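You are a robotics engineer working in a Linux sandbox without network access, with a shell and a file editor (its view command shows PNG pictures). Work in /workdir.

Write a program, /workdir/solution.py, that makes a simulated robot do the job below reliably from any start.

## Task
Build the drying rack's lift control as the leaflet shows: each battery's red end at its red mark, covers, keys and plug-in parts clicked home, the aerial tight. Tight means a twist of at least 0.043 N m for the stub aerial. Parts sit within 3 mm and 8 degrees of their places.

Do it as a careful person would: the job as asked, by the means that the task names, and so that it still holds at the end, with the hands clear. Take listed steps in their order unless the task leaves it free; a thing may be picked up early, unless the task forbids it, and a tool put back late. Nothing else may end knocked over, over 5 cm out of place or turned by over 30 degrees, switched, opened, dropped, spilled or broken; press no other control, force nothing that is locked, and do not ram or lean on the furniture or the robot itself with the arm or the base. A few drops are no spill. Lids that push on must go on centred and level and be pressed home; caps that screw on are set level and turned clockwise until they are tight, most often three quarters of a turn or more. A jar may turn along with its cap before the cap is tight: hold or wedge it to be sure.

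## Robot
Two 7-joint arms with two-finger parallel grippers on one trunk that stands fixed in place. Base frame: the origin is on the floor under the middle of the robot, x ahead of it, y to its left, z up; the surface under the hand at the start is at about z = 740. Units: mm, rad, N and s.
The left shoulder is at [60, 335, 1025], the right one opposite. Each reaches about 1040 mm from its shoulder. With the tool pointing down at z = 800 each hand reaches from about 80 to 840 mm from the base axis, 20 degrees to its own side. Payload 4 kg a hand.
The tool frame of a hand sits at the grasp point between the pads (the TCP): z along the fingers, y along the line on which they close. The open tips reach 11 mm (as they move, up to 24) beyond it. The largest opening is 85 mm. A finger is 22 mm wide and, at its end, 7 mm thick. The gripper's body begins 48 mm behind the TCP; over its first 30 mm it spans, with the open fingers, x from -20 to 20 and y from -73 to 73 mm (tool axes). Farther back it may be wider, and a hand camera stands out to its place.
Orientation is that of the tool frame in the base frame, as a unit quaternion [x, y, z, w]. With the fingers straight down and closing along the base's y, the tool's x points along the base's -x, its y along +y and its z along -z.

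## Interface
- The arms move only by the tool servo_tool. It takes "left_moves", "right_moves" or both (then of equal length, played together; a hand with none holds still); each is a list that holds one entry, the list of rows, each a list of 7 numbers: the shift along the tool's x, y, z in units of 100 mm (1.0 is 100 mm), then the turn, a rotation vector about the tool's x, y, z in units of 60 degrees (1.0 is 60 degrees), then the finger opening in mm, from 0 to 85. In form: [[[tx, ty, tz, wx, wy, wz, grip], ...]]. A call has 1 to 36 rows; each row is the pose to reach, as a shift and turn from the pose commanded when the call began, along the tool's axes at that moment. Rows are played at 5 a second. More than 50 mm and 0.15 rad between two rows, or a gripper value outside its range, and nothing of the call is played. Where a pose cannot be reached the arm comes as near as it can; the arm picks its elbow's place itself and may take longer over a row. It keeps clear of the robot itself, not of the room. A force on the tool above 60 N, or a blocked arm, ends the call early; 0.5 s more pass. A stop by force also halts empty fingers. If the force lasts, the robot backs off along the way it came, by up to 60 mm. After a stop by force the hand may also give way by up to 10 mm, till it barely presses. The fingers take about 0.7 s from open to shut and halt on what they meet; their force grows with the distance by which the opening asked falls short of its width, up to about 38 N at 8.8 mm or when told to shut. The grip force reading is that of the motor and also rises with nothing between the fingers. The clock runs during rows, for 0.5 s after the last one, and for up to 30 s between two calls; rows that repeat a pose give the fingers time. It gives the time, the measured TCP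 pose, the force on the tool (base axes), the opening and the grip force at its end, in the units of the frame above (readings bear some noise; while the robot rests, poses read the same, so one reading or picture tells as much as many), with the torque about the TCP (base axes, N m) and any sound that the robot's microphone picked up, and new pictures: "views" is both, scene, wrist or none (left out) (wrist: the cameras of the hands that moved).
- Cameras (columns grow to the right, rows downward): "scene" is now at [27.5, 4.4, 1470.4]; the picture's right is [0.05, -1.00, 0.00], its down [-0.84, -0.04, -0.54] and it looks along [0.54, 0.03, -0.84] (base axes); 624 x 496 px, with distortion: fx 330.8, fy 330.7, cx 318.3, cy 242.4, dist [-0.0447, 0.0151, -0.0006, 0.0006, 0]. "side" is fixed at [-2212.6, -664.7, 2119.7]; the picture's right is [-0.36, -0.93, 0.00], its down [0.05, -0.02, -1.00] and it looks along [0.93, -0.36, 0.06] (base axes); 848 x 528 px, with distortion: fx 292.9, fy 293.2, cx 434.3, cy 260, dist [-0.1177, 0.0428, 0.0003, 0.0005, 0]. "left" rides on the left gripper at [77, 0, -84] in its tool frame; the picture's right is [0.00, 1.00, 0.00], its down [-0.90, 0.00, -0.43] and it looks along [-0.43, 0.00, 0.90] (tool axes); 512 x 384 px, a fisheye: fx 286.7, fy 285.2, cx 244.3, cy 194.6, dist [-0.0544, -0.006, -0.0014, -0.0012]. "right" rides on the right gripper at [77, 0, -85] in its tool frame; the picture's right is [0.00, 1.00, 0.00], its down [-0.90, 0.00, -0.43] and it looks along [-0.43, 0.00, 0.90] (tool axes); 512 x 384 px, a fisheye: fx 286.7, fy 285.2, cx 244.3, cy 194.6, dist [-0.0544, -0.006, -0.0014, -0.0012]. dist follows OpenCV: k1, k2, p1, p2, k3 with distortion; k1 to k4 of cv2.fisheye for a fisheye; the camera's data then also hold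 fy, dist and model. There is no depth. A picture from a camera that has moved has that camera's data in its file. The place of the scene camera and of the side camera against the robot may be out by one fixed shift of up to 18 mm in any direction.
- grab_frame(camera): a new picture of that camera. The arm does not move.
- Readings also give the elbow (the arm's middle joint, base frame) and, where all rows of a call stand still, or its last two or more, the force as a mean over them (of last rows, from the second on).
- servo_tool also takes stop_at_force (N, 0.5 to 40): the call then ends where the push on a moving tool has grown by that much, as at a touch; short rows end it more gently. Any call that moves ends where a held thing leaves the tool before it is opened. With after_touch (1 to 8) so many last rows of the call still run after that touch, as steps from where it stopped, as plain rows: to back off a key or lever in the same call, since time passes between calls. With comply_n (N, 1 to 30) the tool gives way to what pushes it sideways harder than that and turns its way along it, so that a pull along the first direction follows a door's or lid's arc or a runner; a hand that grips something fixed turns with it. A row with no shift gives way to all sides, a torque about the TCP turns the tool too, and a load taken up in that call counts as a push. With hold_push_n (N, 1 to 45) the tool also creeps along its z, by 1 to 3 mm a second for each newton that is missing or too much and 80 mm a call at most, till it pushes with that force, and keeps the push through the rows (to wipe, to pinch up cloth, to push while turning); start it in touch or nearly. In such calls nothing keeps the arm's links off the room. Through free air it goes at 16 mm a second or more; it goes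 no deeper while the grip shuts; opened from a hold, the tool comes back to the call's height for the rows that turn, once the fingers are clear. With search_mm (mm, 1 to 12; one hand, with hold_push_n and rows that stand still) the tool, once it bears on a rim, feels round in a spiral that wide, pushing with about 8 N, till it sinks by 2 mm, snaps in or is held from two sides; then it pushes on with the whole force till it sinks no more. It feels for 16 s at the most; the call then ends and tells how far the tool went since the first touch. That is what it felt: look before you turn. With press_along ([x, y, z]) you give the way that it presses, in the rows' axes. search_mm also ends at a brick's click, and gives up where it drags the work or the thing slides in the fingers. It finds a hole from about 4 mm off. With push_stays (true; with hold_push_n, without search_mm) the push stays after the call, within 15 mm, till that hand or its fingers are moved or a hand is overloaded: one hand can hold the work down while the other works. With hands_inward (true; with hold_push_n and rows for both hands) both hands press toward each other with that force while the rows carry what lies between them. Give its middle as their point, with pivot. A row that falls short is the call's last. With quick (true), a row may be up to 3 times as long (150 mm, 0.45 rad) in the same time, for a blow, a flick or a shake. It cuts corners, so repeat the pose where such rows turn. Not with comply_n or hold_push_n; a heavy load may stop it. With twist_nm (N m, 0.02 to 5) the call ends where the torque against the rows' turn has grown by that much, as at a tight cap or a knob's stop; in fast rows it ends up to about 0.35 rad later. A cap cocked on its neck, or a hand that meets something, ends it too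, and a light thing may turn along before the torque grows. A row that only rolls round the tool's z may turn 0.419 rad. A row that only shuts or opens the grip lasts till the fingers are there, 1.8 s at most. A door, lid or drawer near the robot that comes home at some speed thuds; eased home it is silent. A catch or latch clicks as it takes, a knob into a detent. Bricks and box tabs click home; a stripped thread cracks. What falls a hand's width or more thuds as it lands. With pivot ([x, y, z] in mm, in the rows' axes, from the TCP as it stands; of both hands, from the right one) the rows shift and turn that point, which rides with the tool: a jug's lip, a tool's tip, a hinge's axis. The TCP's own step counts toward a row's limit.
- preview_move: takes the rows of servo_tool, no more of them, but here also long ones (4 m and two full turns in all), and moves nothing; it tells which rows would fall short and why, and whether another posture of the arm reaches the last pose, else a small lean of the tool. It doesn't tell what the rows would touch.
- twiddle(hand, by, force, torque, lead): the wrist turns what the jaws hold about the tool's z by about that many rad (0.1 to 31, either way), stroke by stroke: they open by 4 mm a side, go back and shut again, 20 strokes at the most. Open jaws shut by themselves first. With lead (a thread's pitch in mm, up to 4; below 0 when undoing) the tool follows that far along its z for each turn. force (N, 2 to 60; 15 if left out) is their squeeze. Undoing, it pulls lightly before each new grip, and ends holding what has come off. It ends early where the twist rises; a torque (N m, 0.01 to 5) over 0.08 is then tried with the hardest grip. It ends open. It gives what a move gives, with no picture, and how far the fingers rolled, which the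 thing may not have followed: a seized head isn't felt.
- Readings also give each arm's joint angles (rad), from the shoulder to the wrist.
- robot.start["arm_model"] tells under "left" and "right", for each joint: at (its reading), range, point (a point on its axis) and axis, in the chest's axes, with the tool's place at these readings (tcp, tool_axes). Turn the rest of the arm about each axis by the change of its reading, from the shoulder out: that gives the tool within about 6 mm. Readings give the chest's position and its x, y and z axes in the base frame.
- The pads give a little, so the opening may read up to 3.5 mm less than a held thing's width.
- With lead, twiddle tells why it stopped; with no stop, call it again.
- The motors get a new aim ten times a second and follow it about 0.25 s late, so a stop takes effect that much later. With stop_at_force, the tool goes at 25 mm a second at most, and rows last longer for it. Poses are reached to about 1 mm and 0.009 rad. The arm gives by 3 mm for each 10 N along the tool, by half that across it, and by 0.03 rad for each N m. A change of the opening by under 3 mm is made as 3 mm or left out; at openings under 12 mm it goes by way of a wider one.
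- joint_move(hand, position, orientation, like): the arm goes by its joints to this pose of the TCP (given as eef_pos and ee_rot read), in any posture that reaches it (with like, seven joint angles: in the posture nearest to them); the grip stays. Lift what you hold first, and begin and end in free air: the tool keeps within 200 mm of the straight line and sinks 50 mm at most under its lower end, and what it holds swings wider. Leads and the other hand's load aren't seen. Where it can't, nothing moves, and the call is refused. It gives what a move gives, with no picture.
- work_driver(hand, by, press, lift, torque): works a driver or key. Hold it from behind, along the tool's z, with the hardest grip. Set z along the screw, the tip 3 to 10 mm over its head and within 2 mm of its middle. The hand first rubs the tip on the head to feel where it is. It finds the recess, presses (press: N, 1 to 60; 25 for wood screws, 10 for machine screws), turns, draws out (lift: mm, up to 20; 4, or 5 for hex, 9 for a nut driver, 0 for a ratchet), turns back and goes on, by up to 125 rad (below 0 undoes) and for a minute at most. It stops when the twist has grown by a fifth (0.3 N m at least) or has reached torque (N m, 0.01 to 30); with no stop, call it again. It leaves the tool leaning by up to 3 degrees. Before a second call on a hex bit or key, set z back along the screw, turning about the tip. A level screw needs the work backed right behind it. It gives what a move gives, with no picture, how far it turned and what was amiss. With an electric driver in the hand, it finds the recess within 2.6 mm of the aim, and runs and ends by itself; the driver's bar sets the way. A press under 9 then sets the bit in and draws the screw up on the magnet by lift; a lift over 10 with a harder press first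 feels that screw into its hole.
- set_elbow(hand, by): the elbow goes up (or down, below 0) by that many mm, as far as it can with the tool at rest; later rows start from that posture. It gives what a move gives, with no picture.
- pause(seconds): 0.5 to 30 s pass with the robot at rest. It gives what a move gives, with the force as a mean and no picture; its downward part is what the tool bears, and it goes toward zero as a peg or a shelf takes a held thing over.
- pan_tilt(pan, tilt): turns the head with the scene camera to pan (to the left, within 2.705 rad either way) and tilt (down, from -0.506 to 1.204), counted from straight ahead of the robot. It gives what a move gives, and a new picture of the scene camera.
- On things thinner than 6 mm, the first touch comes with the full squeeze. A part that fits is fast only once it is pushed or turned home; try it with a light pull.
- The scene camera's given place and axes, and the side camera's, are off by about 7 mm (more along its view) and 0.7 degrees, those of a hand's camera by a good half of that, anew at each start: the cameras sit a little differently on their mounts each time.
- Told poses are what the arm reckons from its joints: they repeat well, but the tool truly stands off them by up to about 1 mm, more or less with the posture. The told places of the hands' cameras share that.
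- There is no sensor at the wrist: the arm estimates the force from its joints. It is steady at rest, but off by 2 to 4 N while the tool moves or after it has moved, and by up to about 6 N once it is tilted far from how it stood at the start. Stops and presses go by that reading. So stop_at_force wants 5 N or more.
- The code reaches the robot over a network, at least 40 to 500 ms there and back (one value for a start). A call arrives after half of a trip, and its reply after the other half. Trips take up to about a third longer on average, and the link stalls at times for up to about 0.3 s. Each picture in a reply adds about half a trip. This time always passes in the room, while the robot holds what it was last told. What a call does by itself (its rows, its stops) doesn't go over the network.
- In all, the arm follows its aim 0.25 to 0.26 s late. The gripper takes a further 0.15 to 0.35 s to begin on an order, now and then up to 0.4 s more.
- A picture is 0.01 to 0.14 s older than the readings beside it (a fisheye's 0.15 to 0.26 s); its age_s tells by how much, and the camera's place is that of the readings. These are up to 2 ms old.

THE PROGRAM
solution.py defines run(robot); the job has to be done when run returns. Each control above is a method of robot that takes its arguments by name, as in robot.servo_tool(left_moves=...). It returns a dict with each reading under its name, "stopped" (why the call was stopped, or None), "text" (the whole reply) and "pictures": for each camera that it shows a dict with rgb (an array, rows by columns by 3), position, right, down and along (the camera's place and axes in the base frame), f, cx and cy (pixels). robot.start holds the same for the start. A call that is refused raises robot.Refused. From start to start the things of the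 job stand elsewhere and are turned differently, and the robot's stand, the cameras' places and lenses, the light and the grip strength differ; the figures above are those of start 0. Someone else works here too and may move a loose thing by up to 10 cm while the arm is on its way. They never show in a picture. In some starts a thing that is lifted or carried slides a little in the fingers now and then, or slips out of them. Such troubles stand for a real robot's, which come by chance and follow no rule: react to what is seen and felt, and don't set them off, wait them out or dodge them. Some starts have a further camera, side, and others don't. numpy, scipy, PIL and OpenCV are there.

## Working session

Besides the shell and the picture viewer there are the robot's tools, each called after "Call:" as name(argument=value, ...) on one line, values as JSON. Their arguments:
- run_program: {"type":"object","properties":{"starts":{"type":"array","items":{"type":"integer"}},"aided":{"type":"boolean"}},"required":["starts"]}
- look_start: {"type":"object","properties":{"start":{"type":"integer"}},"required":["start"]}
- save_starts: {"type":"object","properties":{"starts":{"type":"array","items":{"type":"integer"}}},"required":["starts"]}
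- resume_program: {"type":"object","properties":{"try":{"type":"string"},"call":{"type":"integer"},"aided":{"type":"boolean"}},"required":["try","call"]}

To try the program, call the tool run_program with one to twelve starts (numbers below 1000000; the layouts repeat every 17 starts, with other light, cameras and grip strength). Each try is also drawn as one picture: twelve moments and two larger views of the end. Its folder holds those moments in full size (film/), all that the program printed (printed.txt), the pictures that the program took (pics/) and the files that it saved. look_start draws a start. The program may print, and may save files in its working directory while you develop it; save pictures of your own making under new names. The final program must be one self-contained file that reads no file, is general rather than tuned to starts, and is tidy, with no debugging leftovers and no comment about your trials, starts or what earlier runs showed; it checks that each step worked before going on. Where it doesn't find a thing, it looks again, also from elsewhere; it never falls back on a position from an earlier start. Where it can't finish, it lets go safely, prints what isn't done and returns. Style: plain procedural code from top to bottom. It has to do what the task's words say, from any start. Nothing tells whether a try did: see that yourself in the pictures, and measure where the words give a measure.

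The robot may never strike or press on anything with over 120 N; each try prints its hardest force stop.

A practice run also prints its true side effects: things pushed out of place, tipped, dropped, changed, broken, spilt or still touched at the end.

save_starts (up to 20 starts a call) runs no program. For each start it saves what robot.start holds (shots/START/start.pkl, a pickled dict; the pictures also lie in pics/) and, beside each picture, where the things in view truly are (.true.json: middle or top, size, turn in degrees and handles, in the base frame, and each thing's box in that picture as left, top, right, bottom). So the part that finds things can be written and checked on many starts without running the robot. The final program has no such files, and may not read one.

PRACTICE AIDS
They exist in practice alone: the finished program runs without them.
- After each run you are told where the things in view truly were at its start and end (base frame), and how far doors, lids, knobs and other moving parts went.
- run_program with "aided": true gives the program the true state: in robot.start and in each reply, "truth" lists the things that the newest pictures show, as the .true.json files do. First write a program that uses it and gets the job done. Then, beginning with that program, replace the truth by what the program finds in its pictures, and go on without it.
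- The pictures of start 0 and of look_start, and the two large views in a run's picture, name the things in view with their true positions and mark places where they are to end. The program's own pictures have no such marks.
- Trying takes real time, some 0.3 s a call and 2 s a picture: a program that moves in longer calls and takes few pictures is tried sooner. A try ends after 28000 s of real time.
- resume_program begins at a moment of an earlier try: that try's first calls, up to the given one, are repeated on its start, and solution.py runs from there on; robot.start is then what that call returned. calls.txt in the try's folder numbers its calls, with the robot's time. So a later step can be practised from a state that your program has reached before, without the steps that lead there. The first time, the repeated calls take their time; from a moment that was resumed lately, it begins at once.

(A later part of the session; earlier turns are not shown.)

```bash
cd /workdir; cat src/a_geom.py src/b_parts.py src/d_arm.py
```

```text
"""Builds the lift control of the drying rack as its leaflet shows.

Frames are 4 x 4 matrices, lengths mm, angles degrees.  Things are found with
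the hand cameras and located by fitting the edges of small solid models.
"""
from functools import cache
from heapq import heappop, heappush
from itertools import cycle, product
from types import SimpleNamespace

import cv2
import numpy as np
from numpy.linalg import inv, norm
from scipy.spatial.transform import Rotation

HANDS = ("left", "right")
SIDE = {"left": 1, "right": -1}
UP = np.array([0.0, 0.0, 1.0])
DOWN = np.diag([-1.0, 1.0, -1.0])
S = SimpleNamespace()


class Trouble(Exception):
    """A step did not work."""


# ---------------------------------------------------------------- geometry

def unit(v):
    return v / np.maximum(norm(v, axis=-1, keepdims=True), 1e-9)


def wrap(angle, period=360):
    return (angle + period / 2) % period - period / 2


def turn(axis, angle):
    c, s = np.cos(np.radians(angle)), np.sin(np.radians(angle))
    return np.roll(np.array([[1, 0, 0], [0, c, -s], [0, s, c]]), "xyz".index(axis), (0, 1))


def frame(place=(0, 0, 0), axes=np.eye(3)):
    T = np.eye(4)
    T[:3, 3], T[:3, :3] = place, axes
    return T


def flat(x, y, z, yaw=0):
    return frame((x, y, z), turn("z", yaw))


def tilted(vector):
    """The axes after a turn by this rotation vector."""
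    return cv2.Rodrigues(np.radians(vector, dtype=float))[0]


def nudge(d):
    """The frame of a shift and a rotation vector."""
    return frame(d[:3], tilted(d[3:]))


def rotvec(R):
    return Rotation.from_matrix(R).as_rotvec(degrees=True)


def apply(T, points):
    return points @ T[:3, :3].T + T[:3, 3]


def raised(T, dz):
    return frame(UP * dz) @ T


def heading(v):
    return np.degrees(np.arctan2(v[1], v[0]))


def between(a, b):
    return np.degrees(np.arccos(np.clip(unit(a) @ unit(b), -1, 1)))


def swing(a, b):
    """The shortest turn that takes direction a to b, as a rotation vector."""
    return unit(np.cross(a, b)) * between(a, b)


def rect(x, y, a, b):
    return np.array([x, y]) + np.array([[-a, -b], [a, -b], [a, b], [-a, b]]) / 2


def disc(x, y, d):
    t = np.arange(20) * np.pi / 10
    return np.array([x, y]) + 0.503 * d * np.stack([np.cos(t), np.sin(t)], 1)


def solid(low, high, z0, z1, colour):
    """A convex piece between two outlines: corners, face normals and edges."""
    n = len(low)
    V = np.vstack([np.c_[low, np.full(n, z0)], np.c_[high, np.full(n, z1)]]).astype(float)
    i, j = np.arange(n), (np.arange(n) + 1) % n
    N = np.vstack([unit(np.cross(V[j] - V[i], V[i + n] - V[i])), -UP, UP])
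    lines = [line for a, b in zip(i, j)
             for line in ((a, b, a, n, False), (a + n, b + n, a, n + 1, False), (b, b + n, a, b, n > 8))]
    return SimpleNamespace(V=V, N=N, lines=lines, colour=colour, solid=True, round=n > 8,
                           middle=frame((V.min(0) + V.max(0)) / 2), halves=np.ptp(V, axis=0) / 2)


def box(x, y, a, b, z0, z1, colour=None):
    return solid(rect(x, y, a, b), rect(x, y, a, b), z0, z1, colour)


def rod(x, y, d, z0, z1, colour=None, top=None):
    return solid(disc(x, y, d), disc(x, y, top or d), z0, z1, colour)


def mark(outline, z, colour=None, facing=1):
    """A flat patch on a surface."""
    n = len(outline)
    return SimpleNamespace(V=np.c_[outline, np.full(n, z)], N=facing * UP[None], colour=colour, solid=False,
                           middle=np.eye(4), lines=[(a, (a + 1) % n, 0, 0, False) for a in range(n)])


def placed(pieces, T):
    return [SimpleNamespace(**{**vars(p), "V": apply(T, p.V), "N": p.N @ T[:3, :3].T, "middle": T @ p.middle})
            for p in pieces]


def model(pieces, step=1.5):
    """Points along the edges of the pieces, with their direction and the normals on either side."""
    rows = []
    for p in pieces:
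        for a, b, f, g, smooth in p.lines:
            d = p.V[b] - p.V[a]
            n = max(1, int(norm(d) / step + 0.137))
            t = (np.arange(n)[:, None] + 0.5) / n
            rows.append(np.c_[p.V[a] + t * d, np.tile(np.r_[unit(d), p.N[f], p.N[g], smooth], (n, 1))])
    M = np.vstack(rows)
    return SimpleNamespace(pieces=pieces, P=M[:, :3], along=M[:, 3:6], N1=M[:, 6:9], N2=M[:, 9:12],
                           smooth=M[:, 12] > 0)


def hidden(pieces, eye, points):
    """Which points lie behind one of the pieces, seen from the eye."""
    out, rays = np.zeros(len(points), bool), (points - eye).T.copy()
    for p in pieces:
        if p.solid:
            room = (p.N @ p.V.T).max(1) - 0.08 - p.N @ eye
            rate = p.N @ rays
            t = room[:, None] / np.where(rate == 0, 1e-9, rate)
            out |= np.where(rate < 0, t, 0).max(0) < np.minimum(np.where(rate >= 0, t, 1).min(0), 0.9975)
    return out


def visible(m, eye):
    """The indices of the model's edge points that the eye sees."""
    ray = unit(eye - m.P)
    a, b = (m.N1 * ray).sum(1), (m.N2 * ray).sum(1)
    i = np.flatnonzero(np.where(m.smooth, (a > 0) != (b > 0), np.maximum(a, b) > 0.02))
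    return i[~hidden(m.pieces, eye, m.P[i])]


# ---------------------------------------------------------------- the parts
# Each part's z points up as it is built in, from its lower face.  A battery's
# z runs from its middle to its red end.

BAY_X, SLOT_Y = -65.5, 12.5
KEY_X, KEY_Y = {"green": -36, "red": -12, "blue": 12, "yellow": 36}, -11.5
BOARD_X = 35.5


def shell_pieces():
    floor = box(0, 0, 200, 58, 0, 4, "grey")
    floor.lines = []
    pieces = [floor, box(-30.2, 0, 2.8, 52, 4, 10, "grey")]
    for k in (-1, 1):
        y = k * SLOT_Y
        pieces += [box(0, k * 27.5, 200, 3, 0, 10, "grey"), box(k * 98.5, 0, 3, 52, 0, 10, "grey")]
        for j in (-1, 1):
            pieces += [box(BAY_X + j * 27.1, y, 1.8, 7.7, 4, 17, "grey"),
                       box(BAY_X + j * 14.1, y, 5.7, 20, 4, 8, "grey"),
                       mark(rect(BAY_X + j * 5.05, y, 10.1, 13.1), 4.3, "red" if j == k else "white")]
            pieces += [box(BAY_X + j * 17.1, y + i * 9.1, 5.7, 2.8, 4, 15.3, "grey") for i in (-1, 1)]
    for x, y in ((-56.2, 16.6), (-56.2, -16.6), (56.2, -16.6)):
        pieces += [rod(BOARD_X + x, y, 9, 4, 10, "grey"), rod(BOARD_X + x, y, 4.1, 10, 16.1, "grey")]
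    return pieces + [rod(BOARD_X + 56.2, 16.6, 9, 4, 10, "grey"), rod(BOARD_X, 0, 9, 4, 10, "grey")]


def board_pieces():
    pieces = [box(0, 0, 122, 49, 0, 3, "green")]
    for x in KEY_X.values():
        pieces += [box(x, KEY_Y, 9.8, 9.8, 3, 7.8, "black"), box(x, KEY_Y, 4.5, 4.5, 7.8, 16.1, "white")]
    pieces += [mark(disc(x, y, 5.3), 3) for x, y in ((-56.2, 16.6), (-56.2, -16.6), (56.2, -16.6))]
    pieces += [rod(x, 12.5, 2.8, 3, 7) for x in (-17, 1, 21)]
    return pieces + [rod(-40, 12.5, 9.8, 3, 15.8, "yellow"), rod(-40, 12.5, 6, 15.8, 24.5, "yellow"),
                     rod(47, 12.5, 11, 3, 11), rod(47, 12.5, 5.6, 11, 24.7)]


def plate_pieces():
    pieces = [box(0, 0, 129.8, 58, 0, 17.5, "white"),
              mark(disc(-40, 12.5, 12.2), 17.5, "black"), mark(disc(47, 12.5, 8.8), 17.5, "black")]
    for colour, x in KEY_X.items():
        pieces += [mark(rect(x, KEY_Y, 18, 18), 17.5, "black"), mark(rect(x, -24.5, 15.5, 4.2), 17.5, colour)]
    return pieces


def part(pieces, seats=(), lows=(), entry=0.0, centre=None, tilts=(0,)):
    """seats: its frames in the shell; lows: finger tip heights over its lower side;
    entry: the height over the seat at which it meets its pins; tilts: the ways it can lie."""
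    corners, body = np.vstack([p.V for p in pieces]), pieces[0].V
    size = np.ptp(body, axis=0)
    return SimpleNamespace(pieces=pieces, model=model(pieces, 2.5 if size.max() > 60 else 1.2), seats=seats,
                           lows=lows, entry=entry, round=len(body) > 8, size=size, body=body,
                           centre=body.mean(0) if centre is None else np.array(centre),
                           low=corners.min(0), high=corners.max(0), lies=[turn("y", tilt) for tilt in tilts])


def seats(x, y, z, ways):
    return [flat(x, y, z, yaw) for yaw in np.arange(ways) * 360 / ways]


PARTS = {
    "shell": part(shell_pieces()),
    "battery": part([rod(0, 0, 13.8, -24.7, 8.7, "black"), rod(0, 0, 13.8, 8.7, 24.7, "red")],
                    [flat(BAY_X, SLOT_Y * k, 15, 90 - 90 * k) @ frame(axes=turn("x", spin) @ turn("y", 90))
                     for k in (1, -1) for spin in (0, -12, 12)], (4.5,), 7, (0, 0, 0), (90,)),
    "board": part(board_pieces(), seats(BOARD_X, 0, 10, 1), (-0.2,), 6),
    "radio": part([box(0, 0, 29.6, 13.8, 0, 9.4, "purple"), mark(rect(0, 0, 15.9, 9.9), 9.4, "white")],
                  seats(BOARD_X - 8, 12.5, 13, 2), (2.5,), 6),
    "buzzer": part([rod(0, 0, 13.9, 0, 7.7, "black"), rod(0, 0, 13.9, 7.7, 9.9, "black", 11.6), mark(disc(0, 0, 2.4), 9.9)],
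                   seats(BOARD_X + 21, 12.5, 13, 12), (2.5,), 6),
    "cover": part([box(0, 0, 69, 58, 0, 17.5, "white")], seats(BAY_X, 0, 10, 2), (6,), 7),
    "plate": part(plate_pieces(), seats(BOARD_X - 0.2, 0, 10, 1), (6,), 10),
    "aerial": part([rod(0, 0, 18.2, 0, 16.5, "grey"), rod(0, 0, 18.2, 16.5, 22.3, "grey", 9.8),
                    rod(0, 0, 9.8, 22.3, 47.4, "grey", 8.4)], seats(BOARD_X - 40, 12.5, 28, 12), (3,), 8, (0, 0, 10.5), (99, 0)),
    "wheel": part([rod(0, 0, 19.8, 0, 14.4, "black")], seats(BOARD_X + 47, 12.5, 28, 12), (4,), 7),
    **{colour: part([box(0, 0, 15.8, 15.8, 0, 20.8, colour), mark(rect(0, 0, 5.1, 5.1), 0, "black", -1)],
                    seats(BOARD_X + x, KEY_Y, 18, 4), (2.5, 7, 11.5), 9, tilts=(90, 0)) for colour, x in KEY_X.items()},
}
ORDER = ("battery", "battery", "board", "buzzer", "radio", "cover", "plate", "aerial", "wheel",
         "green", "yellow", "red", "blue")


def thing(kind, T=None):
    return SimpleNamespace(kind=kind, T=T, pieces=PARTS[kind].pieces, model=PARTS[kind].model)


def centre_of(item):
    return apply(item.T, PARTS[item.kind].centre)


# ---------------------------------------------------------------- the arms

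UPPER_ARM, FOREARM, WRIST = 421.0, 314.0, 309.5
EYE = np.array([77.0, 0.0, -84.0])
TABLE, HOVER = 740.0, 45.0


def take(reply):
    """Keeps the readings of a reply."""
    S.reply = reply
    S.clicks += any(line.startswith("heard") and "snap" in line for line in reply["text"].split("\n"))
    S.tool = {h: frame(reply[h + "_eef_pos"], Rotation.from_quat(reply[h + "_ee_rot"]).as_matrix()) for h in HANDS}
    return reply


def opening(hand):
    return S.reply[hand + "_grip_width"]


def posture(hand, T):
    """The arm at a tool pose with its elbow up: its spare reach, its wrist's bend and roll."""
    shoulder = np.array(S.reply["chest position"]) + np.array([60, 335 * SIDE[hand], 0]) @ S.reply["chest axes"]
    wrist = T[:3, 3] - WRIST * T[:3, 2]
    span, line = norm(wrist - shoulder), unit(wrist - shoulder)
    along = min((UPPER_ARM ** 2 - FOREARM ** 2 + span ** 2) / (2 * span), UPPER_ARM)
    elbow = shoulder + along * line + np.sqrt(UPPER_ARM ** 2 - along ** 2) * unit(UP - line * line[2])
    back = (elbow - wrist) @ T[:3, :3]
    return SimpleNamespace(elbow=elbow, wrist=wrist, spare=UPPER_ARM + FOREARM - span, span=span,
                           ahead=(elbow - shoulder)[:2] @ unit(line[:2]), bend=between(back, -UP), roll=heading(back) % 360)


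def tool_axes(yaw, lean=(0, 0, 0)):
    return tilted(lean) @ turn("z", yaw) @ DOWN


def yaw_and_lean(T):
    lean = swing(-UP, T[:3, 2])
    return heading(-(tilted(-lean) @ T[:3, 0])), lean


def glide(start, end, step=40.0, roll=0.0):
    """Poses from start to end; of the two ways to turn, the one nearer to roll is taken."""
    (yaw0, lean0), (yaw1, lean1) = yaw_and_lean(start), yaw_and_lean(end)
    change, shift = roll + wrap(yaw1 - yaw0 - roll), end[:3, 3] - start[:3, 3]
    n = int(max(norm(shift) / step, (abs(change) + norm(lean1 - lean0)) / 7.5)) + 1
    return [frame(start[:3, 3] + t * shift, tool_axes(yaw0 + t * change, lean0 + t * (lean1 - lean0)))
            for t in np.arange(1, n + 1) / n]


def roll_now(hand):
    return 180 - SIDE[hand] * np.degrees(S.reply[hand + "_joint angles"][6])


def play(hand, poses, grip=None, **options):
    """Moves the tool through the poses.  Returns the last reply."""
    S.grip[hand] = S.grip[hand] if grip is None else float(np.clip(grip, 0, 85))
    for k in range(0, len(poses), 36):
        steps = [inv(S.aim[hand]) @ T for T in poses[k:k + 36]]
        rows = [[*map(float, np.r_[T[:3, 3] / 100, rotvec(T[:3, :3]) / 60]), S.grip[hand]] for T in steps]
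        reply = take(S.robot.servo_tool(**{hand + "_moves": [rows]}, views="none", **options))
        aim = S.aim[hand] @ steps[-1]
        off = inv(aim) @ S.tool[hand]
        lost = reply["stopped"] or (not options and (norm(off[:3, 3]) > 2.5 or norm(rotvec(off[:3, :3])) > 1.5))
        S.aim[hand] = S.tool[hand] if lost else aim
        if lost:
            break
    return reply


def move(hand, *poses, grip=None, step=40.0, rest=0, **options):
    """Moves straight from pose to pose, then rests for so many rows."""
    rows = [S.aim[hand]]
    for T in poses:
        rows += glide(rows[-1], T, step)
    return play(hand, rows[1:] + rows[-1:] * rest, grip, **options)


def raise_elbow(hand):
    if norm(posture(hand, S.tool[hand]).elbow - S.reply[hand + "_elbow"]) > 80:
        take(S.robot.set_elbow(hand=hand, by=100))
        S.aim[hand] = S.tool[hand]


def snap(hand):
    picture = S.robot.grab_frame(camera=hand)["pictures"][hand]
    return make_view(hand, picture, S.tool[hand], opening(hand))


def begin(robot):
    S.robot, S.clicks, S.table = robot, 0, TABLE
    take(robot.start)
    S.aim = dict(S.tool)
    S.grip = {h: 85.0 for h in HANDS}
    S.mount = {h: np.eye(4) for h in HANDS}
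    S.tint, S.hand, S.load, S.held = {}, None, None, None
    S.shell, S.todo, S.taken, S.things = thing("shell"), list(ORDER), [], []
    S.rests, S.clutter, S.tall = [], [], 90
```

```bash
cd /workdir; cat src/e_plan.py src/f_room.py
```

```text
# ---------------------------------------------------------------- room for the hand

@cache
def hand_balls(width):
    """Balls (x, y, z, radius) that fill the hand; those of its body carry a margin."""
    h, z = width / 2, tip(width)
    rods = [((0, 0, -92), (0, 0, -WRIST), 50), ((80, 0, -98), (40, 0, -115), 25), ((-42, -8, -100), (-42, 8, -100), 27)]
    for s in (-1, 1):
        rods += [((x, s * (h + 3.4), z - 3.4), (x, s * (h + 3.4), z - 22), 3.4) for x in (-7.6, -2.5, 2.5, 7.6)]
        rods += [((x, s * (h + 9.5), z - 10), (x, s * (h + 9.5), z - 34), 4) for x in (-5, 0, 5)]
        rods += [((x, s * (h + 15), z - 48), (x, s * 56, -78), 15) for x in (-7, 7)]
        rods += [((50, s * 26, -156), (20, s * 26, -156), 30)]
    return np.array([[*p, r] for a, b, r in rods for p in np.linspace(a, b, int(norm(np.subtract(a, b)) / (1.2 * r)) + 2)])


@cache
def part_balls(kind):
    p = PARTS[kind]
    spans = [np.linspace(a + 3, b - 3, int((b - a) / 11) + 2) for a, b in zip(p.low, p.high)]
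    return np.array([[*point, 3] for point in product(*spans)])


def obstacles(but=None):
    """All that stands about, as boxes and cylinders: their inverse frames, half sizes and roundness."""
    pieces = S.leaflets + S.rests + placed(S.clutter, frame(UP * S.tall))
    pieces += [p for t in S.things if t is not but for p in placed(t.pieces, t.T) if p.solid]
    return inv([p.middle for p in pieces]), np.array([p.halves for p in pieces]), np.array([p.round for p in pieces])


def gap(balls, T, blocks):
    """The least distance between the blocks and balls that are given in the frame T."""
    local = blocks[0] @ T
    away = norm(np.maximum(np.abs(local[:, :3, 3]) - blocks[1], 0), axis=1)
    local, halves, rounds = (column[away < max(away.min() + 1, 200)] for column in (local, *blocks[1:]))
    q = np.abs(local[:, :3, :3] @ balls[:, :3].T + local[:, :3, 3:])
    q[rounds, 0], q[rounds, 1] = np.hypot(q[rounds, 0], q[rounds, 1]), 0
    q -= halves[:, :, None]
    return (np.sqrt((np.maximum(q, 0) ** 2).sum(1)) + np.minimum(q.max(1), 0) - balls[:, 3]).min()


def height(balls, T):
    return (apply(T, balls[:, :3])[:, 2] - balls[:, 3]).min() - S.table


def ease(hand, T):
    """How far the arm stays within its limits and off the wall; 6 is comfortable, below 0 won't do."""
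    arm = posture(hand, T)
    wall = S.wall - apply(inv(S.desk), np.array([arm.elbow, arm.wrist]))[:, 1] - [130, 100]
    return min((arm.spare - 6) / 3, (arm.span - 270) / 8, (arm.ahead - 60) / 8, (110 - arm.bend) / 2,
               (155 - abs(arm.roll - 180)) / 4, wall.min() / 8)


def worry(room):
    return np.inf if room < -0.5 else max(6 - room, 0) ** 2 / 3


# ---------------------------------------------------------------- planning

def upright(item):
    return abs(item.T[2, 2]) < 0.5 if item.kind == "battery" else item.T[2, 2] > 0.9


def grasps(item, leans):
    """Ways to take the thing: tool frame, width and cost."""
    p, axes = PARTS[item.kind], item.T[:3, :3]
    k = np.argmax(np.abs(axes[2]))
    up = axes[:, k] * np.sign(axes[2, k])
    if not p.round:
        sides = [(s * axes[:, j], p.size[j]) for j in range(3) for s in (-1, 1) if j != k and p.size[j] < 72]
    elif k == 2:
        sides = [(axes @ turn("z", a)[:, 0], p.size[0]) for a in range(0, 360, 30)]
    else:
        up = unit(UP - axes[:, 2] * axes[2, 2])
        sides = [(s * np.cross(up, axes[:, 2]), p.size[0]) for s in (-1, 1)]
        sides += [(s * axes[:, 2], 50) for s in (-1, 1) if item.kind == "battery"]
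    centre = centre_of(item)
    under = centre + up * ((apply(item.T, p.body) - centre) @ up).min()
    for (y, width), lean, low, shift in product(sides, leans, p.lows, (0, -12, 12)):
        long, high = np.ptp(p.body @ axes.T @ np.c_[np.cross(y, up), up], axis=0)
        if (shift and long < 45) or low > max(high - 8.5, p.lows[0]):
            continue
        z = -tilted(y * lean) @ up
        across = z - up * (z @ up)
        knuckle = under + up * (low + 3.4 + 7.6 * norm(across)) - 3.4 * across + shift * np.cross(y, up)
        G = frame(knuckle - z * (tip(width) - 3.4), np.c_[np.cross(y, z), y, z])
        yield G, width, abs(lean) / 6 + abs(shift) / 4 + low / 8 + width / 10


def strain(hand, T):
    crossing = max(-SIDE[hand] * T[1, 3], 0)
    return worry(min(ease(hand, T), ease(hand, raised(T, HOVER)))) + crossing / 60


def plans(item, targets, leans):
    """Yields ways to bring the thing to one of the targets (frame, cost), best first."""
    blocks, queue = obstacles(item), []
    for G, width, cost in grasps(item, leans):
        picks = [(hand, strain(hand, G) + (hand != S.hand)) for hand in HANDS]
        if height(hand_balls(width), G) < -1.5 or min(c for _, c in picks) == np.inf:
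            continue
        tight, spare = min((worry(gap(hand_balls(width + s), G, blocks) + 1) + (12 - s) / 2, s) for s in (6, 12))
        for (hand, effort), (T, extra) in product(picks, targets):
            P = T @ inv(item.T) @ G
            if P[2, 2] < -0.5 and tight + effort < np.inf and height(hand_balls(width), P) > -1.5:
                way = SimpleNamespace(hand=hand, grasp=G, release=P, target=T, width=width, wide=width + spare)
                heappush(queue, (cost + tight + effort + extra, id(way), 0, way))
    while queue:
        cost, key, stage, way = heappop(queue)
        if stage == 2:
            way.cost = cost
            yield way
            continue
        cost += worry(gap(hand_balls(way.width + 4), way.release, blocks) + 2) if stage else strain(way.hand, way.release)
        if cost < np.inf:
            heappush(queue, (cost, key, stage + 1, way))


def bare_spots(item, blocks, radius):
    """A few free places on the table near the thing and the shell, each with its cost."""
    spots = [apply(S.desk, np.array([x, y, 0])) for x in np.arange(*S.ends, 20) for y in range(40, 260, 20)]
    spots = [s for s in spots if on_table(s, 40 + radius) and norm(s - S.shell.T[:3, 3]) < 450]
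    cost = [norm(s - S.shell.T[:3, 3]) / 150 + norm(s - item.T[:3, 3]) / 300 + max(norm(s[:2]) - 520, 0) / 30
            + worry(gap(np.array([[0, 0, 0, radius]]), frame(s + UP * 8), blocks) / 7 - 1.5) for s in spots]
    chosen = []
    for k in np.argsort(cost):
        if len(chosen) < 5 and cost[k] < np.inf and all(norm(spots[k] - spot) > 50 for spot, _ in chosen):
            chosen.append((spots[k], cost[k]))
    return chosen


def rests(item, axes):
    """Free places on the table, with the thing's axes as given but for a turn about the vertical."""
    balls, blocks = part_balls(item.kind), obstacles(item)
    frames = [(flat(*spot, yaw) @ resting(item.kind, axes), cost)
              for spot, cost in bare_spots(item, blocks, PARTS[item.kind].size.max() / 3) for yaw in range(0, 360, 30)]
    return [(T, cost) for T, cost in frames if gap(balls, T, blocks) > 8]


def next_move(item, depth=2):
    """The next transfer on the thing's way to its seat: straight there, or to a rest on the table."""
    if upright(item):
        targets = [(S.shell.T @ seat, between(seat[:3, 0], -UP) / 4 if item.kind == "battery" else 0)
                   for seat in free_seats(item.kind)]
        for way in plans(item, targets, (0,) if item.kind == "aerial" else (0, -10, 10, -20, 20)):
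            return SimpleNamespace(**vars(way), final=True)
    if not depth:
        return None
    level = levelled(item.kind, item.T)
    lies = [level] if depth > 1 or upright(item) else []
    if not upright(item):
        lies.insert(0, np.eye(3) if level[2, 2] > -0.5 else turn("x", 90))
    for axes in lies:
        leans = (0, -14, 14, -27, 27, -37, 37, -48, 48) if axes is level else (-35, 35, -45, 45)
        tried = []
        for way in plans(item, rests(item, axes), leans):
            if len(tried) == 10:
                break
            if not any(T is way.target for T in tried):
                tried.append(way.target)
                then, item.T = item.T, way.target
                onward = next_move(item, depth - 1)
                item.T = then
                if onward:
                    return SimpleNamespace(**vars(way), final=False)
    return None


def plan(item):
    """The thing's next transfer; the clutter is taken to be tall unless that leaves no way."""
    for tall in (90, 45, 15):
        S.tall = tall
        way = next_move(item)
        if way:
            return way
    raise Trouble("there is no way to take the %s" % item.kind)


def levelled(kind, T):
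    """The axes of a part at T as it would lie on a bare table."""
    axes = T[:3, :3]
    if PARTS[kind].round and abs(axes[2, 2]) < 0.7:
        return turn("z", heading(axes[:, 2])) @ turn("y", 99 if kind == "aerial" else 90)
    k = np.argmax(np.abs(axes[2]))
    return tilted(swing(axes[:, k] * np.sign(axes[2, k]), UP)) @ axes


def free_seats(kind):
    return [seat for seat in PARTS[kind].seats if (kind, seat[1, 3]) not in S.taken]


def on_table(point, margin):
    x, y, _ = apply(inv(S.desk), point)
    return y > margin and S.ends[0] + margin < x < S.ends[1] - margin


def travel(hand, goal, grip=None):
    """Takes the hand, and its load, over everything to the goal and lets it settle."""
    raise_elbow(hand)
    start, blocks = S.aim[hand], obstacles(S.load)
    balls = hand_balls(max(opening(hand), grip or 0))
    if S.load:
        cargo = part_balls(S.load.kind)
        balls = np.vstack([balls, np.c_[apply(S.held, cargo[:, :3]), cargo[:, 3]]])
    best = None
    for out, lift in product((0, 60, 140), (0, 25, 55, 100)):
        z = max(start[2, 3], goal[2, 3]) + lift
        ends = [raised(T, z - T[2, 3]) for T in (start, goal)]
        path = glide(*ends, 25, posture(hand, goal).roll - roll_now(hand))
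        path = [frame(-S.desk[:3, 1] * out * np.sin(np.pi * (k + 1) / len(path))) @ T for k, T in enumerate(path)]
        room = min(min(gap(balls, T, blocks) - 4, height(balls, T) - 4, ease(hand, T) + 4) for T in ends[:1] + path)
        if best is None or room > best[0] + 1:
            best = room, glide(start, ends[0]) + path + glide(ends[1], goal)
        if room > 4:
            break
    if best[0] < -4:
        raise Trouble("no free way for the %s hand" % hand)
    play(hand, best[1] + [goal] * 2, grip)
    if norm(S.tool[hand][:3, 3] - goal[:3, 3]) > 3:
        move(hand, goal, rest=2)
    if norm(S.tool[hand][:3, 3] - goal[:3, 3]) > 6:
        raise Trouble("the %s hand did not get there" % hand)


def park(hand):
    """Takes the hand to its own side, as far from the work as there is room."""
    homes = [frame((x, y * SIDE[hand], S.table + z), tool_axes(yaw))
             for x, y, z, yaw in product((300, 340, 380, 420), (200, 260, 320), (130, 180, 230), range(0, 360, 45))]
    homes.sort(key=lambda T: worry(ease(hand, T)) + (T[0, 3] - SIDE[hand] * T[1, 3]) / 12 - T[2, 3] / 40
               + abs(posture(hand, T).roll - 180) / 40)
    blocks = obstacles()
    travel(hand, next((T for T in homes if gap(hand_balls(opening(hand)), T, blocks) > 30), homes[0]))


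def use(hand):
    """Makes this the working hand; the other one gets out of the way."""
    if S.hand != hand:
        park("left" if hand == "right" else "right")
    S.hand = hand


# ---------------------------------------------------------------- the table

def spread_out(view, images, points):
    """The images' values at a grid of points, and where the view shows them."""
    uv, eye = project(view, np.eye(4), points), camera(view)[:3, 3]
    seen = in_picture(view, uv)
    seen[seen] = ~hidden(view.screens, eye, points[seen])
    return np.array([sample(image, uv, cv2.INTER_LINEAR) for image in images]), seen


def largest(mask):
    n, labels, stats, _ = cv2.connectedComponentsWithStats(mask.astype(np.uint8), connectivity=4)
    return labels == 1 + np.argmax(stats[1:, cv2.CC_STAT_AREA]) if n > 1 else mask


def lattice(T, xs, ys, z=0.0):
    return apply(T, np.stack([*np.meshgrid(xs, ys), np.full((len(ys), len(xs)), z)], -1))


def find_desk(views):
    """Finds the table's front edge and ends, and how deep it is up to the leaflets."""
    points = lattice(frame(UP * S.table), np.arange(0, 1100, 4), np.arange(-800, 800, 4))
    top, known = np.zeros((2, *points.shape[:2]), bool)
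    for view in views:
        (bare,), seen = spread_out(view, [view.odds["table"]], points)
        top, known = top | (seen & (bare > 0.7)), known | seen
    top = largest(cv2.morphologyEx(np.uint8(top), cv2.MORPH_OPEN, np.ones((3, 3))))
    rim = points[top & (cv2.dilate((known & ~top).astype(np.uint8), np.ones((3, 3))) > 0)]
    best = (0, 0, 0)
    for yaw in range(-180, 1):
        front = np.percentile(points[top] @ turn("z", yaw)[:, 1], 0.3)
        best = max(best, ((np.abs(rim @ turn("z", yaw)[:, 1] - front) < 10).sum(), yaw, front))
    S.desk = flat(0, 0, S.table, best[1]) @ frame((0, best[2], 0))
    x, y, _ = apply(inv(S.desk), points[top]).T
    S.ends = np.percentile(x, [0.3, 99.7])
    S.foot = np.percentile([y[np.abs(x - at) < 6].max(initial=0) for at in np.arange(*S.ends, 10)], 40)
    S.wall = S.foot + 120
    S.leaflets = backdrop([(-1500, 1500)])


def backdrop(spans):
    """The wall, and the leaflets that lean on it over these spans of the table."""
    leaning = S.desk @ frame((0, S.foot - 4, 0), turn("x", -22))
    return (placed([box(0, S.wall + 140, 4000, 300, -500, 1500)], S.desk)
            + placed([box((a + b) / 2, 75, b - a, 150, 0, 330) for a, b in spans], leaning))


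def vantage(point, distance, dislike, hands=HANDS):
    """The hand and the pose from which to look at the point; dislike(ray, roll) rates each way."""
    sight, found = turn("y", -14)[:, 2], []
    leans = [(0, 0, 0)] + [turn("z", a)[:, 0] * b for a in range(0, 360, 45) for b in (12, 24, 38)]
    for yaw, lean in product(range(0, 360, 30), leans):
        axes = tool_axes(yaw, lean)
        T = frame(point - axes @ (EYE + sight * distance), axes)
        found += [(worry(ease(hand, T)) + dislike(axes @ sight, posture(hand, T).roll) + 2 * (hand != S.hand), hand, T)
                  for hand in hands]
    balls, blocks = hand_balls(85), obstacles()
    for cost, hand, T in sorted(found, key=lambda way: way[0]):
        if cost < 40 and min(gap(balls, T, blocks), height(balls, T)) > 15:
            return hand, T
    return None, None


def look_from(hand, T):
    use(hand)
    travel(hand, T, grip=85)
    return snap(hand)


def tour():
    """Pictures from above, all along the table; the wrist's roll changes from one to the next."""
    stations = [(x, S.foot * (0.42, 0.68)[k % 2], 0) for k, x in enumerate(np.arange(S.ends[0] + 70, S.ends[1], 125))]
    stations = apply(S.desk, np.array([(S.ends[0] + 40, S.foot * 0.85, 0)] + stations))
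    views = []
    for hand in sorted(HANDS, key=lambda hand: hand != S.hand):
        for point, wish in zip(stations, cycle((250, 110))):
            _, T = vantage(point, 270, lambda ray, roll: between(ray, -UP) ** 2 / 25 + abs(roll - wish) / 8, [hand])
            if T is not None and SIDE[hand] * T[1, 3] > -130:
                views.append(look_from(hand, T))
    return views


def draw_back():
    """Draws both hands toward the chest.  Returns pictures from before and after."""
    views = [make_view(hand, S.reply["pictures"][hand], S.tool[hand], opening(hand)) for hand in HANDS]
    for hand in HANDS:
        start = S.aim[hand]
        move(hand, frame((410, SIDE[hand] * 150, S.table + 260), start[:3, :3]), grip=85, rest=2)
        views.append(snap(hand))
    return views
```

```bash
cd /workdir; cat src/h_job.py src/z_debug.py
```

```text
# ---------------------------------------------------------------- handling

def lower(hand, goal, force, step=2.0):
    """Lowers the tool toward the goal until it meets that force.  Returns how far above the goal it is."""
    stopped = move(hand, goal, step=step, stop_at_force=force)["stopped"]
    short = S.tool[hand][2, 3] - goal[2, 3]
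    if stopped:
        S.aim[hand] = raised(goal, short)
    elif short > 2:
        move(hand, raised(goal, short))
    return short


def let_go(hand, spare, lift):
    move(hand, S.aim[hand], grip=opening(hand) + spare, rest=3)
    S.load = None
    move(hand, raised(S.aim[hand], lift), step=12, rest=2)


def pick(item, way):
    """Looks at the thing from above its grasp, takes it and lifts it."""
    hand, before = way.hand, item.T
    use(hand)
    travel(hand, raised(way.grasp, HOVER), grip=way.wide)
    view = snap(hand)
    relocate(view, item, 4)
    if item.kind in KEY_X and upright(item) and socket_down([view], item) is not item.T:
        raise Trouble("the %s key stands on its head" % item.kind)
    goal = item.T @ inv(before) @ way.grasp
    move(hand, raised(goal, 22), step=15)
    if lower(hand, goal, 12, step=4) > 2.5:
        raise Trouble("the fingers met something at the %s" % item.kind)
    move(hand, S.aim[hand], grip=0, rest=5)
    if abs(opening(hand) - way.width) > 2.5:
        let_go(hand, way.wide - opening(hand), HOVER)
        raise Trouble("the fingers missed the %s" % item.kind)
    S.load, S.held = item, frame((inv(S.tool[hand]) @ goal)[:3, 3] * [1, 0, 1]) @ inv(goal) @ item.T
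    move(hand, raised(S.aim[hand], 30), step=10)


def carry(hand, target, clearance):
    """Brings the load over the target and sees how it sits in the fingers.  Returns that view."""
    item = S.load
    check_grip(hand)
    travel(hand, raised(target @ inv(S.held), clearance))
    check_grip(hand)
    view = snap(hand)
    T, share = fit([view], item.model, view.tool @ S.held, [1, .3, .4, .5, 1, .5], (6, 4, 3, 2), view.tool[:3, :3])
    show("hold", [view], item, T, share, view.tool @ S.held)  #D
    S.held = inv(view.tool) @ T
    view.screens += placed(item.pieces, T)
    return view


def check_grip(hand):
    if opening(hand) < 6:
        item, S.load = S.load, None
        raise Trouble("the %s slipped out" % item.kind)


def lay_down(hand, target):
    item = S.load
    carry(hand, target, 30)
    goal = target @ inv(S.held)
    move(hand, raised(goal, 8), step=10)
    if lower(hand, raised(goal, -0.7), 12, step=1.5) > 4:
        raise Trouble("something lies where the %s was to go" % item.kind)
    check_grip(hand)
    item.T = frame((*(S.tool[hand] @ S.held)[:2, 3], target[2, 3]), target[:3, :3])
    let_go(hand, 10, HOVER + 10)


def engage(hand, target):
    """Sets the held part on its seat; where it meets a rim it tries the likeliest spot next."""
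    goal, entry = target @ inv(S.held), PARTS[S.load.kind].entry
    grid = np.stack(np.meshgrid(*[np.arange(-3, 3.1, 0.25)] * 2), -1)
    belief = np.exp(-norm(grid, axis=2) / 0.6)
    for _ in range(16):
        aim = frame((*grid[np.unravel_index(cv2.GaussianBlur(belief, (0, 0), 2).argmax(), belief.shape)], 0)) @ goal
        move(hand, raised(aim, entry + 3), step=6)
        lower(hand, raised(aim, -8), 8, step=1.5)
        check_grip(hand)
        miss = S.tool[hand][:3, 3] - goal[:3, 3]
        log("  engage", S.load.kind, aim[:2, 3] - goal[:2, 3], miss, S.clicks)  #D
        if miss[2] < entry - 2 or S.clicks:
            return
        belief *= 1 - 0.85 * np.exp(-(norm(grid - miss[:2], axis=2) / 0.7) ** 4)
        move(hand, raised(S.aim[hand], 3))
    raise Trouble("the %s does not go in" % S.load.kind)


def press(hand, force):
    lower(hand, raised(S.aim[hand], -10 - force), force)


def follow(hand, item, seat):
    """Sees how the work has shifted the shell, and with it the part on its seat."""
    view = snap(hand)
    view.screens += placed(item.pieces, S.shell.T @ seat)
    score, T = settle([view], S.shell, S.shell.T)
    show("follow", [view], S.shell, T, score)  #D
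    S.shell.T = T if score > 0.1 else S.shell.T
    item.T = S.shell.T @ seat


def press_home(hand, item, width):
    """Presses on the part with the finger tips.  Returns whether it clicked, or a loose fit is down."""
    balls, axes, centre = hand_balls(width), S.aim[hand][:3, :3], centre_of(item)
    tips = balls[:, :3] @ axes.T - UP * balls[:, 3:]
    top = np.r_[centre[:2], apply(item.T, PARTS[item.kind].body)[:, 2].max()]
    goal = frame(top - tips[tips[:, 2] < tips[:, 2].min() + 0.5].mean(0), axes)
    move(hand, raised(goal, 12), grip=width, step=8, rest=2)
    for preload, force in ((0, 25), (0, 38), (5, 40)):
        if preload:
            move(hand, raised(S.aim[hand], -preload), step=2, rest=1)
        press(hand, force)
        above = S.tool[hand][2, 3] - goal[2, 3]
        log("  thumb", item.kind, force, S.tool[hand][:3, 3] - goal[:3, 3], S.clicks)  #D
        home = S.clicks or (item.kind in ("battery", "board") and -3 < above < 1.5)
        if home:
            break
    move(hand, raised(goal, 35), step=12)
    return home


def sweep(hand, place):
    """The tool's yaws over the place, from which and to which it is free to roll clockwise."""
    blocks = obstacles(S.load)
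    yaws = posture(hand, frame(place, tool_axes(0))).roll
    yaws = np.arange(290, 69, -10) - yaws
    room = np.array([min(gap(hand_balls(30), T, blocks) + 6, ease(hand, T) + 6)
                     for T in (frame(place, tool_axes(yaw)) for yaw in yaws)])
    a, b = max(runs(room >= min(8, np.sort(room)[-5])), key=np.ptp)
    log("  sweep", room, a, b)  #D
    return yaws[a], yaws[min(b - 1, a + 18)]


def screw(hand, item, seat):
    """Turns the aerial down stroke by stroke.  Returns whether the twist rose twice in a row."""
    reach = S.tool[hand][2, 3] - S.shell.T[2, 3] - seat[2, 3] - 1.5
    first, last = sweep(hand, S.tool[hand][:3, 3])
    stopped = False
    for _ in range(30):
        by, torque = (0.5, 0.075) if stopped else (np.radians(first - last), 0.05)
        reply = take(S.robot.twiddle(hand=hand, by=float(by), force=20, torque=torque, lead=1.5))
        S.load, S.aim[hand], S.grip[hand] = None, S.tool[hand], 30.0
        if stopped and "twist" in (reply["stopped"] or ""):
            return True
        stopped = "twist" in (reply["stopped"] or "")
        follow(hand, item, seat)
        start = frame(item.T[:3, 3] + UP * reach, tool_axes(first))
        play(hand, glide(S.aim[hand], start, roll=posture(hand, start).roll - roll_now(hand)) + [start] * 2)
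        raise_elbow(hand)
    return False


def insert(item, way):
    """Sets the held part on its seat and drives it home.  Returns whether it is home."""
    hand, kind, seats = way.hand, item.kind, free_seats(item.kind)
    seat = min(seats, key=lambda seat: norm(S.shell.T @ seat - way.target))
    if kind == "aerial":
        first, _ = sweep(hand, way.release[:3, 3])
        seat = seat @ flat(0, 0, 0, first - yaw_and_lean(S.shell.T @ seat @ inv(S.held))[0])
    relocate(carry(hand, S.shell.T @ seat, PARTS[kind].entry + 22), S.shell, 8)
    S.clicks = 0
    engage(hand, S.shell.T @ seat)
    if kind == "aerial":
        home = screw(hand, item, seat)
    else:
        if not S.clicks:
            press(hand, 20)
        log("  press", kind, S.tool[hand][:3, 3] - (S.shell.T @ seat @ inv(S.held))[:3, 3], S.clicks)  #D
        home = S.clicks
    let_go(hand, 4.5, 40)
    if not home and kind != "aerial":
        follow(hand, item, seat)
        home = press_home(hand, item, max(way.width - 13, 0))
    item.T = S.shell.T @ seat
    if home:
        S.shell.pieces = S.shell.pieces + placed(item.pieces, seat)
        S.shell.model = model(S.shell.pieces, 2.5)
        S.things.remove(item)
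        S.taken.append((kind, seat[1, 3]))
    return home


def bring_home(kind):
    """Takes a part of this kind to its seat, by way of the table if it has to be turned or gripped anew."""
    item = next((item for item in S.things if item.kind == kind), None)
    if item is None:
        raise Trouble("the %s is not to be seen" % kind)
    inspect(item)
    for _ in range(6):
        way = plan(item)
        say(kind, way.hand, way.final, round(way.cost, 1), d6(way.grasp)[:3], "lean %.0f" % norm(yaw_and_lean(way.grasp)[1]), "call", S.robot.n)  #D
        pick(item, way)
        if not way.final:
            lay_down(way.hand, way.target)
        elif insert(item, way):
            return
        else:
            inspect(item)
    raise Trouble("the %s does not go home" % kind)


def back_off():
    """Lifts the working hand clear and puts its load back where it came from."""
    hand = S.hand
    move(hand, raised(S.aim[hand], np.clip(S.table + 130 - S.aim[hand][2, 3], 0, 70)), step=15)
    if S.load:
        lay_down(hand, S.load.T)


def build_in(kind):
    """Builds one part in; after a mishap it looks over the whole table again and tries once more."""
    for attempt in range(6):
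        try:
            if attempt:
                back_off()
                locate(tour(), S.todo)
            return bring_home(kind)
        except Trouble as trouble:
            print("Trying again, as %s." % trouble)
            log("TROUBLE", trouble)  #D
    raise Trouble("the %s could not be built in" % kind)


def run(robot):
    begin(robot)
    try:
        first_look()
        while S.todo:
            mark_step()  #D
            build_in(S.todo[0])
            S.todo.pop(0)
        print("The lift control is built.")
    except (Trouble, robot.Refused) as trouble:
        print("Stopped, as %s.  Not built in: %s." % (trouble, ", ".join(S.todo)))
    try:
        back_off()
        park(S.hand)
    except (Trouble, robot.Refused) as trouble:
        print("The hands are not clear, as %s." % trouble)

# ---- development only
import pickle, time
np.set_printoptions(precision=2, suppress=True, linewidth=170)
LOG = open("log.txt", "a") if __name__ != "sol" else None
def log(*a):
    if LOG: print(*a, file=LOG, flush=True)
    else: print(*a)
def say(*a):
    print(*a)
    if LOG: log(*a)
def d6(T): return np.r_[T[:3, 3], rotvec(T[:3, :3])]
def overlay(view, items, centre, wmm=80, W=400, H=400, gamma=.65):
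    C = camera(view); c = np.array(centre, float); a = c - C[:3, 3]; d = norm(a); a /= d
    r = unit(C[:3, 0] - a * (C[:3, 0] @ a)); dn = np.cross(a, r)
    u, w = np.meshgrid((np.arange(W) - W / 2) * wmm / W, (np.arange(H) - H / 2) * wmm / W)
    im = sample(view.picture["rgb"][..., ::-1].copy(), project(view, np.eye(4), c + u[..., None] * r + w[..., None] * dn))
    im = (255 * (im / 255.) ** gamma).astype(np.uint8)
    for k, (m, T) in enumerate(items):
        P = apply(T, m.P[outline(view, m, T)[0]]) - C[:3, 3]
        for x, y in np.stack([P @ r, P @ dn], 1) * (d / (P @ a))[:, None] * W / wmm + [W / 2, H / 2]:
            if abs(x) < 1e4 and abs(y) < 1e4: cv2.circle(im, (int(x * 16), int(y * 16)), 14, [(0, 255, 255), (255, 0, 255), (255, 255, 0)][k % 3], -1, cv2.LINE_AA, 4)
    return im
def grid(ims, n):
    ims = list(ims)
    while len(ims) % n: ims.append(ims[0] * 0)
    return np.vstack([np.hstack(ims[i:i + n]) for i in range(0, len(ims), n)])
def keep(name, view, **more):
    pickle.dump(dict(pic=view.picture, hand=view.hand, tool=view.tool, grip=view.opening, mount=S.mount[view.hand], **more), open(name + ".pkl", "wb"))
def loadv(f, hand=None):
    d = pickle.load(open(f, "rb"))
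    v = make_view(d.get("hand", hand), d["pic"], d["tool"] if "tool" in d else frame(*d["pose"]), d["grip"]); v.d = d; v.name = f
    return v
def odd_lines(r):
    return [l[:150] for l in r["text"].split("\n") if not l.startswith(("clock", "left_", "right_", "chest", "head pan", "left joints allow", "right joints allow", "hardest", "stops so far"))]
def state(hand, tag=""):
    r = S.reply
    say(tag, S.tool[hand][:3, 3], "off", S.tool[hand][:3, 3] - S.aim[hand][:3, 3], "F", r[hand + "_contact_force"], "M", r[hand + "_moment"], "g", opening(hand), r[hand + "_finger_force"], [l[:12] if l.startswith("stopped") else l for l in odd_lines(r)])
class Spy:
    def __init__(self, robot): self.robot = robot; self.start = robot.start; self.Refused = robot.Refused; self.n = 0; self.truths = []; self.truth = None
    def __getattr__(self, name):
        def call(**k):
            r = getattr(self.robot, name)(**k); self.n += 1
            if r.get("truth"): self.truth = r["truth"]; self.truths.append(r["truth"])
            h = "left" if "left_moves" in k else "right" if "right_moves" in k else k.get("hand")
            brief = {a: b for a, b in k.items() if not a.endswith("_moves") and a != "views"}
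            if h and h + "_eef_pos" in r:
                log("  #%d" % self.n, name[:5], h[0], len(k[h + "_moves"][0]) if name == "servo_tool" else "", brief or "", r[h + "_eef_pos"], "F", r[h + "_contact_force"], "g", r[h + "_grip_width"], "el", [round(x) for x in r[h + "_elbow"]], "q", np.round(r[h + "_joint angles"], 1), *odd_lines(r))
            else: log("  #%d" % self.n, name, brief)
            return r
        return call
TRUE_KIND = {"control back shell": "shell", "battery": "battery", "circuit board": "board", "radio module": "radio", "buzzer": "buzzer", "control face plate": "plate",
             "battery cover": "cover", "dimmer wheel": "wheel", "stub aerial": "aerial", **{c + " key cap": c for c in KEY_X}}
def true_frame(t):
    kind = TRUE_KIND[t["name"]]; c = np.array(t["centre"], float)
    if kind == "battery": return frame(c, turn("z", t["yaw"]) @ turn("y", 90))
    R = turn("z", t["yaw"]) @ turn("y", t["tilt"] if t["tilt"] > 45 else 0)
    h = PARTS[kind].high[2]
    return frame(c - R[:, 2] * h / 2, R)

def from_truth(truth):
    S.table = 740.; S.things = []; S.fixtures = []; S.taken = []; S.hand = None; S.held = None; seen = set()
    for t in truth:
        key = (t["name"], tuple(t["centre"]))
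        if key in seen: continue
        seen.add(key)
        if t["name"] in TRUE_KIND:
            it = thing(TRUE_KIND[t["name"]], true_frame(t)); S.things.append(it)
            if it.kind == "shell": S.shell = it
        elif t["name"] == "control leaflet":
            F = flat(*t["centre"][:2], 740, t["yaw"]); S.desk = F @ frame((0, -63 - 290, 0)); S.wall = 290 + 126; S.ends = (-260, 600)
            S.fixtures += placed([box(0, 47, 2000, 106, 0, 330)], F @ frame((0, -63, 0), turn("x", -23))) + placed([box(0, 205, 3000, 300, -500, 1500)], F)
        elif "leaflet" not in t["name"]:
            S.fixtures += placed([box(0, 0, *t["size"][:2], -t["size"][2] / 2, t["size"][2] / 2)], flat(*t["centre"], t["yaw"]))
    for it in S.things:
        if it.kind != "battery" and it.T[2, 2] > .99 and abs(it.T[2, 3] - 740) < 1.5: it.T[2, 3] = 740

def dump(name="state"):
    d = {k: v for k, v in vars(S).items() if k != "robot"}
    d["reply"] = {k: v for k, v in d["reply"].items() if k != "pictures"}
    pickle.dump(d, open(name + ".pkl", "wb"))
def restore(f):
    vars(S).update(pickle.load(open(f, "rb")))

def pack(views): return [dict(hand=v.hand, picture=v.picture, tool=v.tool, opening=v.opening) for v in views]
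def unpack(L): return [make_view(**d) for d in L]

def true_error(item, T):
    L = [t for t in (S.robot.truth or []) if TRUE_KIND.get(t["name"]) == item.kind]
    if not L: return ""
    p = PARTS[item.kind]; c = apply(T, (p.low + p.high) / 2); t = min(L, key=lambda t: norm(c - t["centre"]))
    return "ERR %s tilt %s" % (np.round(c - t["centre"], 1), t["tilt"])
def show(tag, views, item, T, score, before=None):
    before = item.T if before is None else before; c = PARTS[item.kind].centre
    R = views[0].tool[:3, :3] if tag == "hold" else np.eye(3)
    log(" ", tag, item.kind, "%.2f" % score, "shift", (apply(T, c) - apply(before, c)) @ R, "turn", rotvec(T[:3, :3] @ before[:3, :3].T) @ R, "z %.1f" % (T[2, 3] - S.table), true_error(item, T))
    if not views or not LOG: return
    name = "%03d_%s_%s" % (S.robot.n, tag, item.kind)
    cv2.imwrite(name + ".jpg", grid([overlay(v, [(item.model, T)], apply(T, c), max(70, PARTS[item.kind].size.max() * 1.3), 400, 320) for v in views], len(views)))
    pickle.dump(dict(views=pack(views), screens=[v.screens for v in views], kind=item.kind, T=T, before=before, mount=S.mount, tint=S.tint, table=S.table, truth=S.robot.truth, todo=S.todo, taken=S.taken), open(name + ".pkl", "wb"))
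def mark_step():
    log("STEP", S.todo[0], S.robot.n); dump("state%02d" % (len(ORDER) - len(S.todo)))
_run = run
def run(robot):
    t0 = time.process_time()
    try: _run(Spy(robot))
    finally: dump(); say("calls", S.robot.n, "clock", S.reply["clock"], "cpu %.0f" % (time.process_time() - t0))
```

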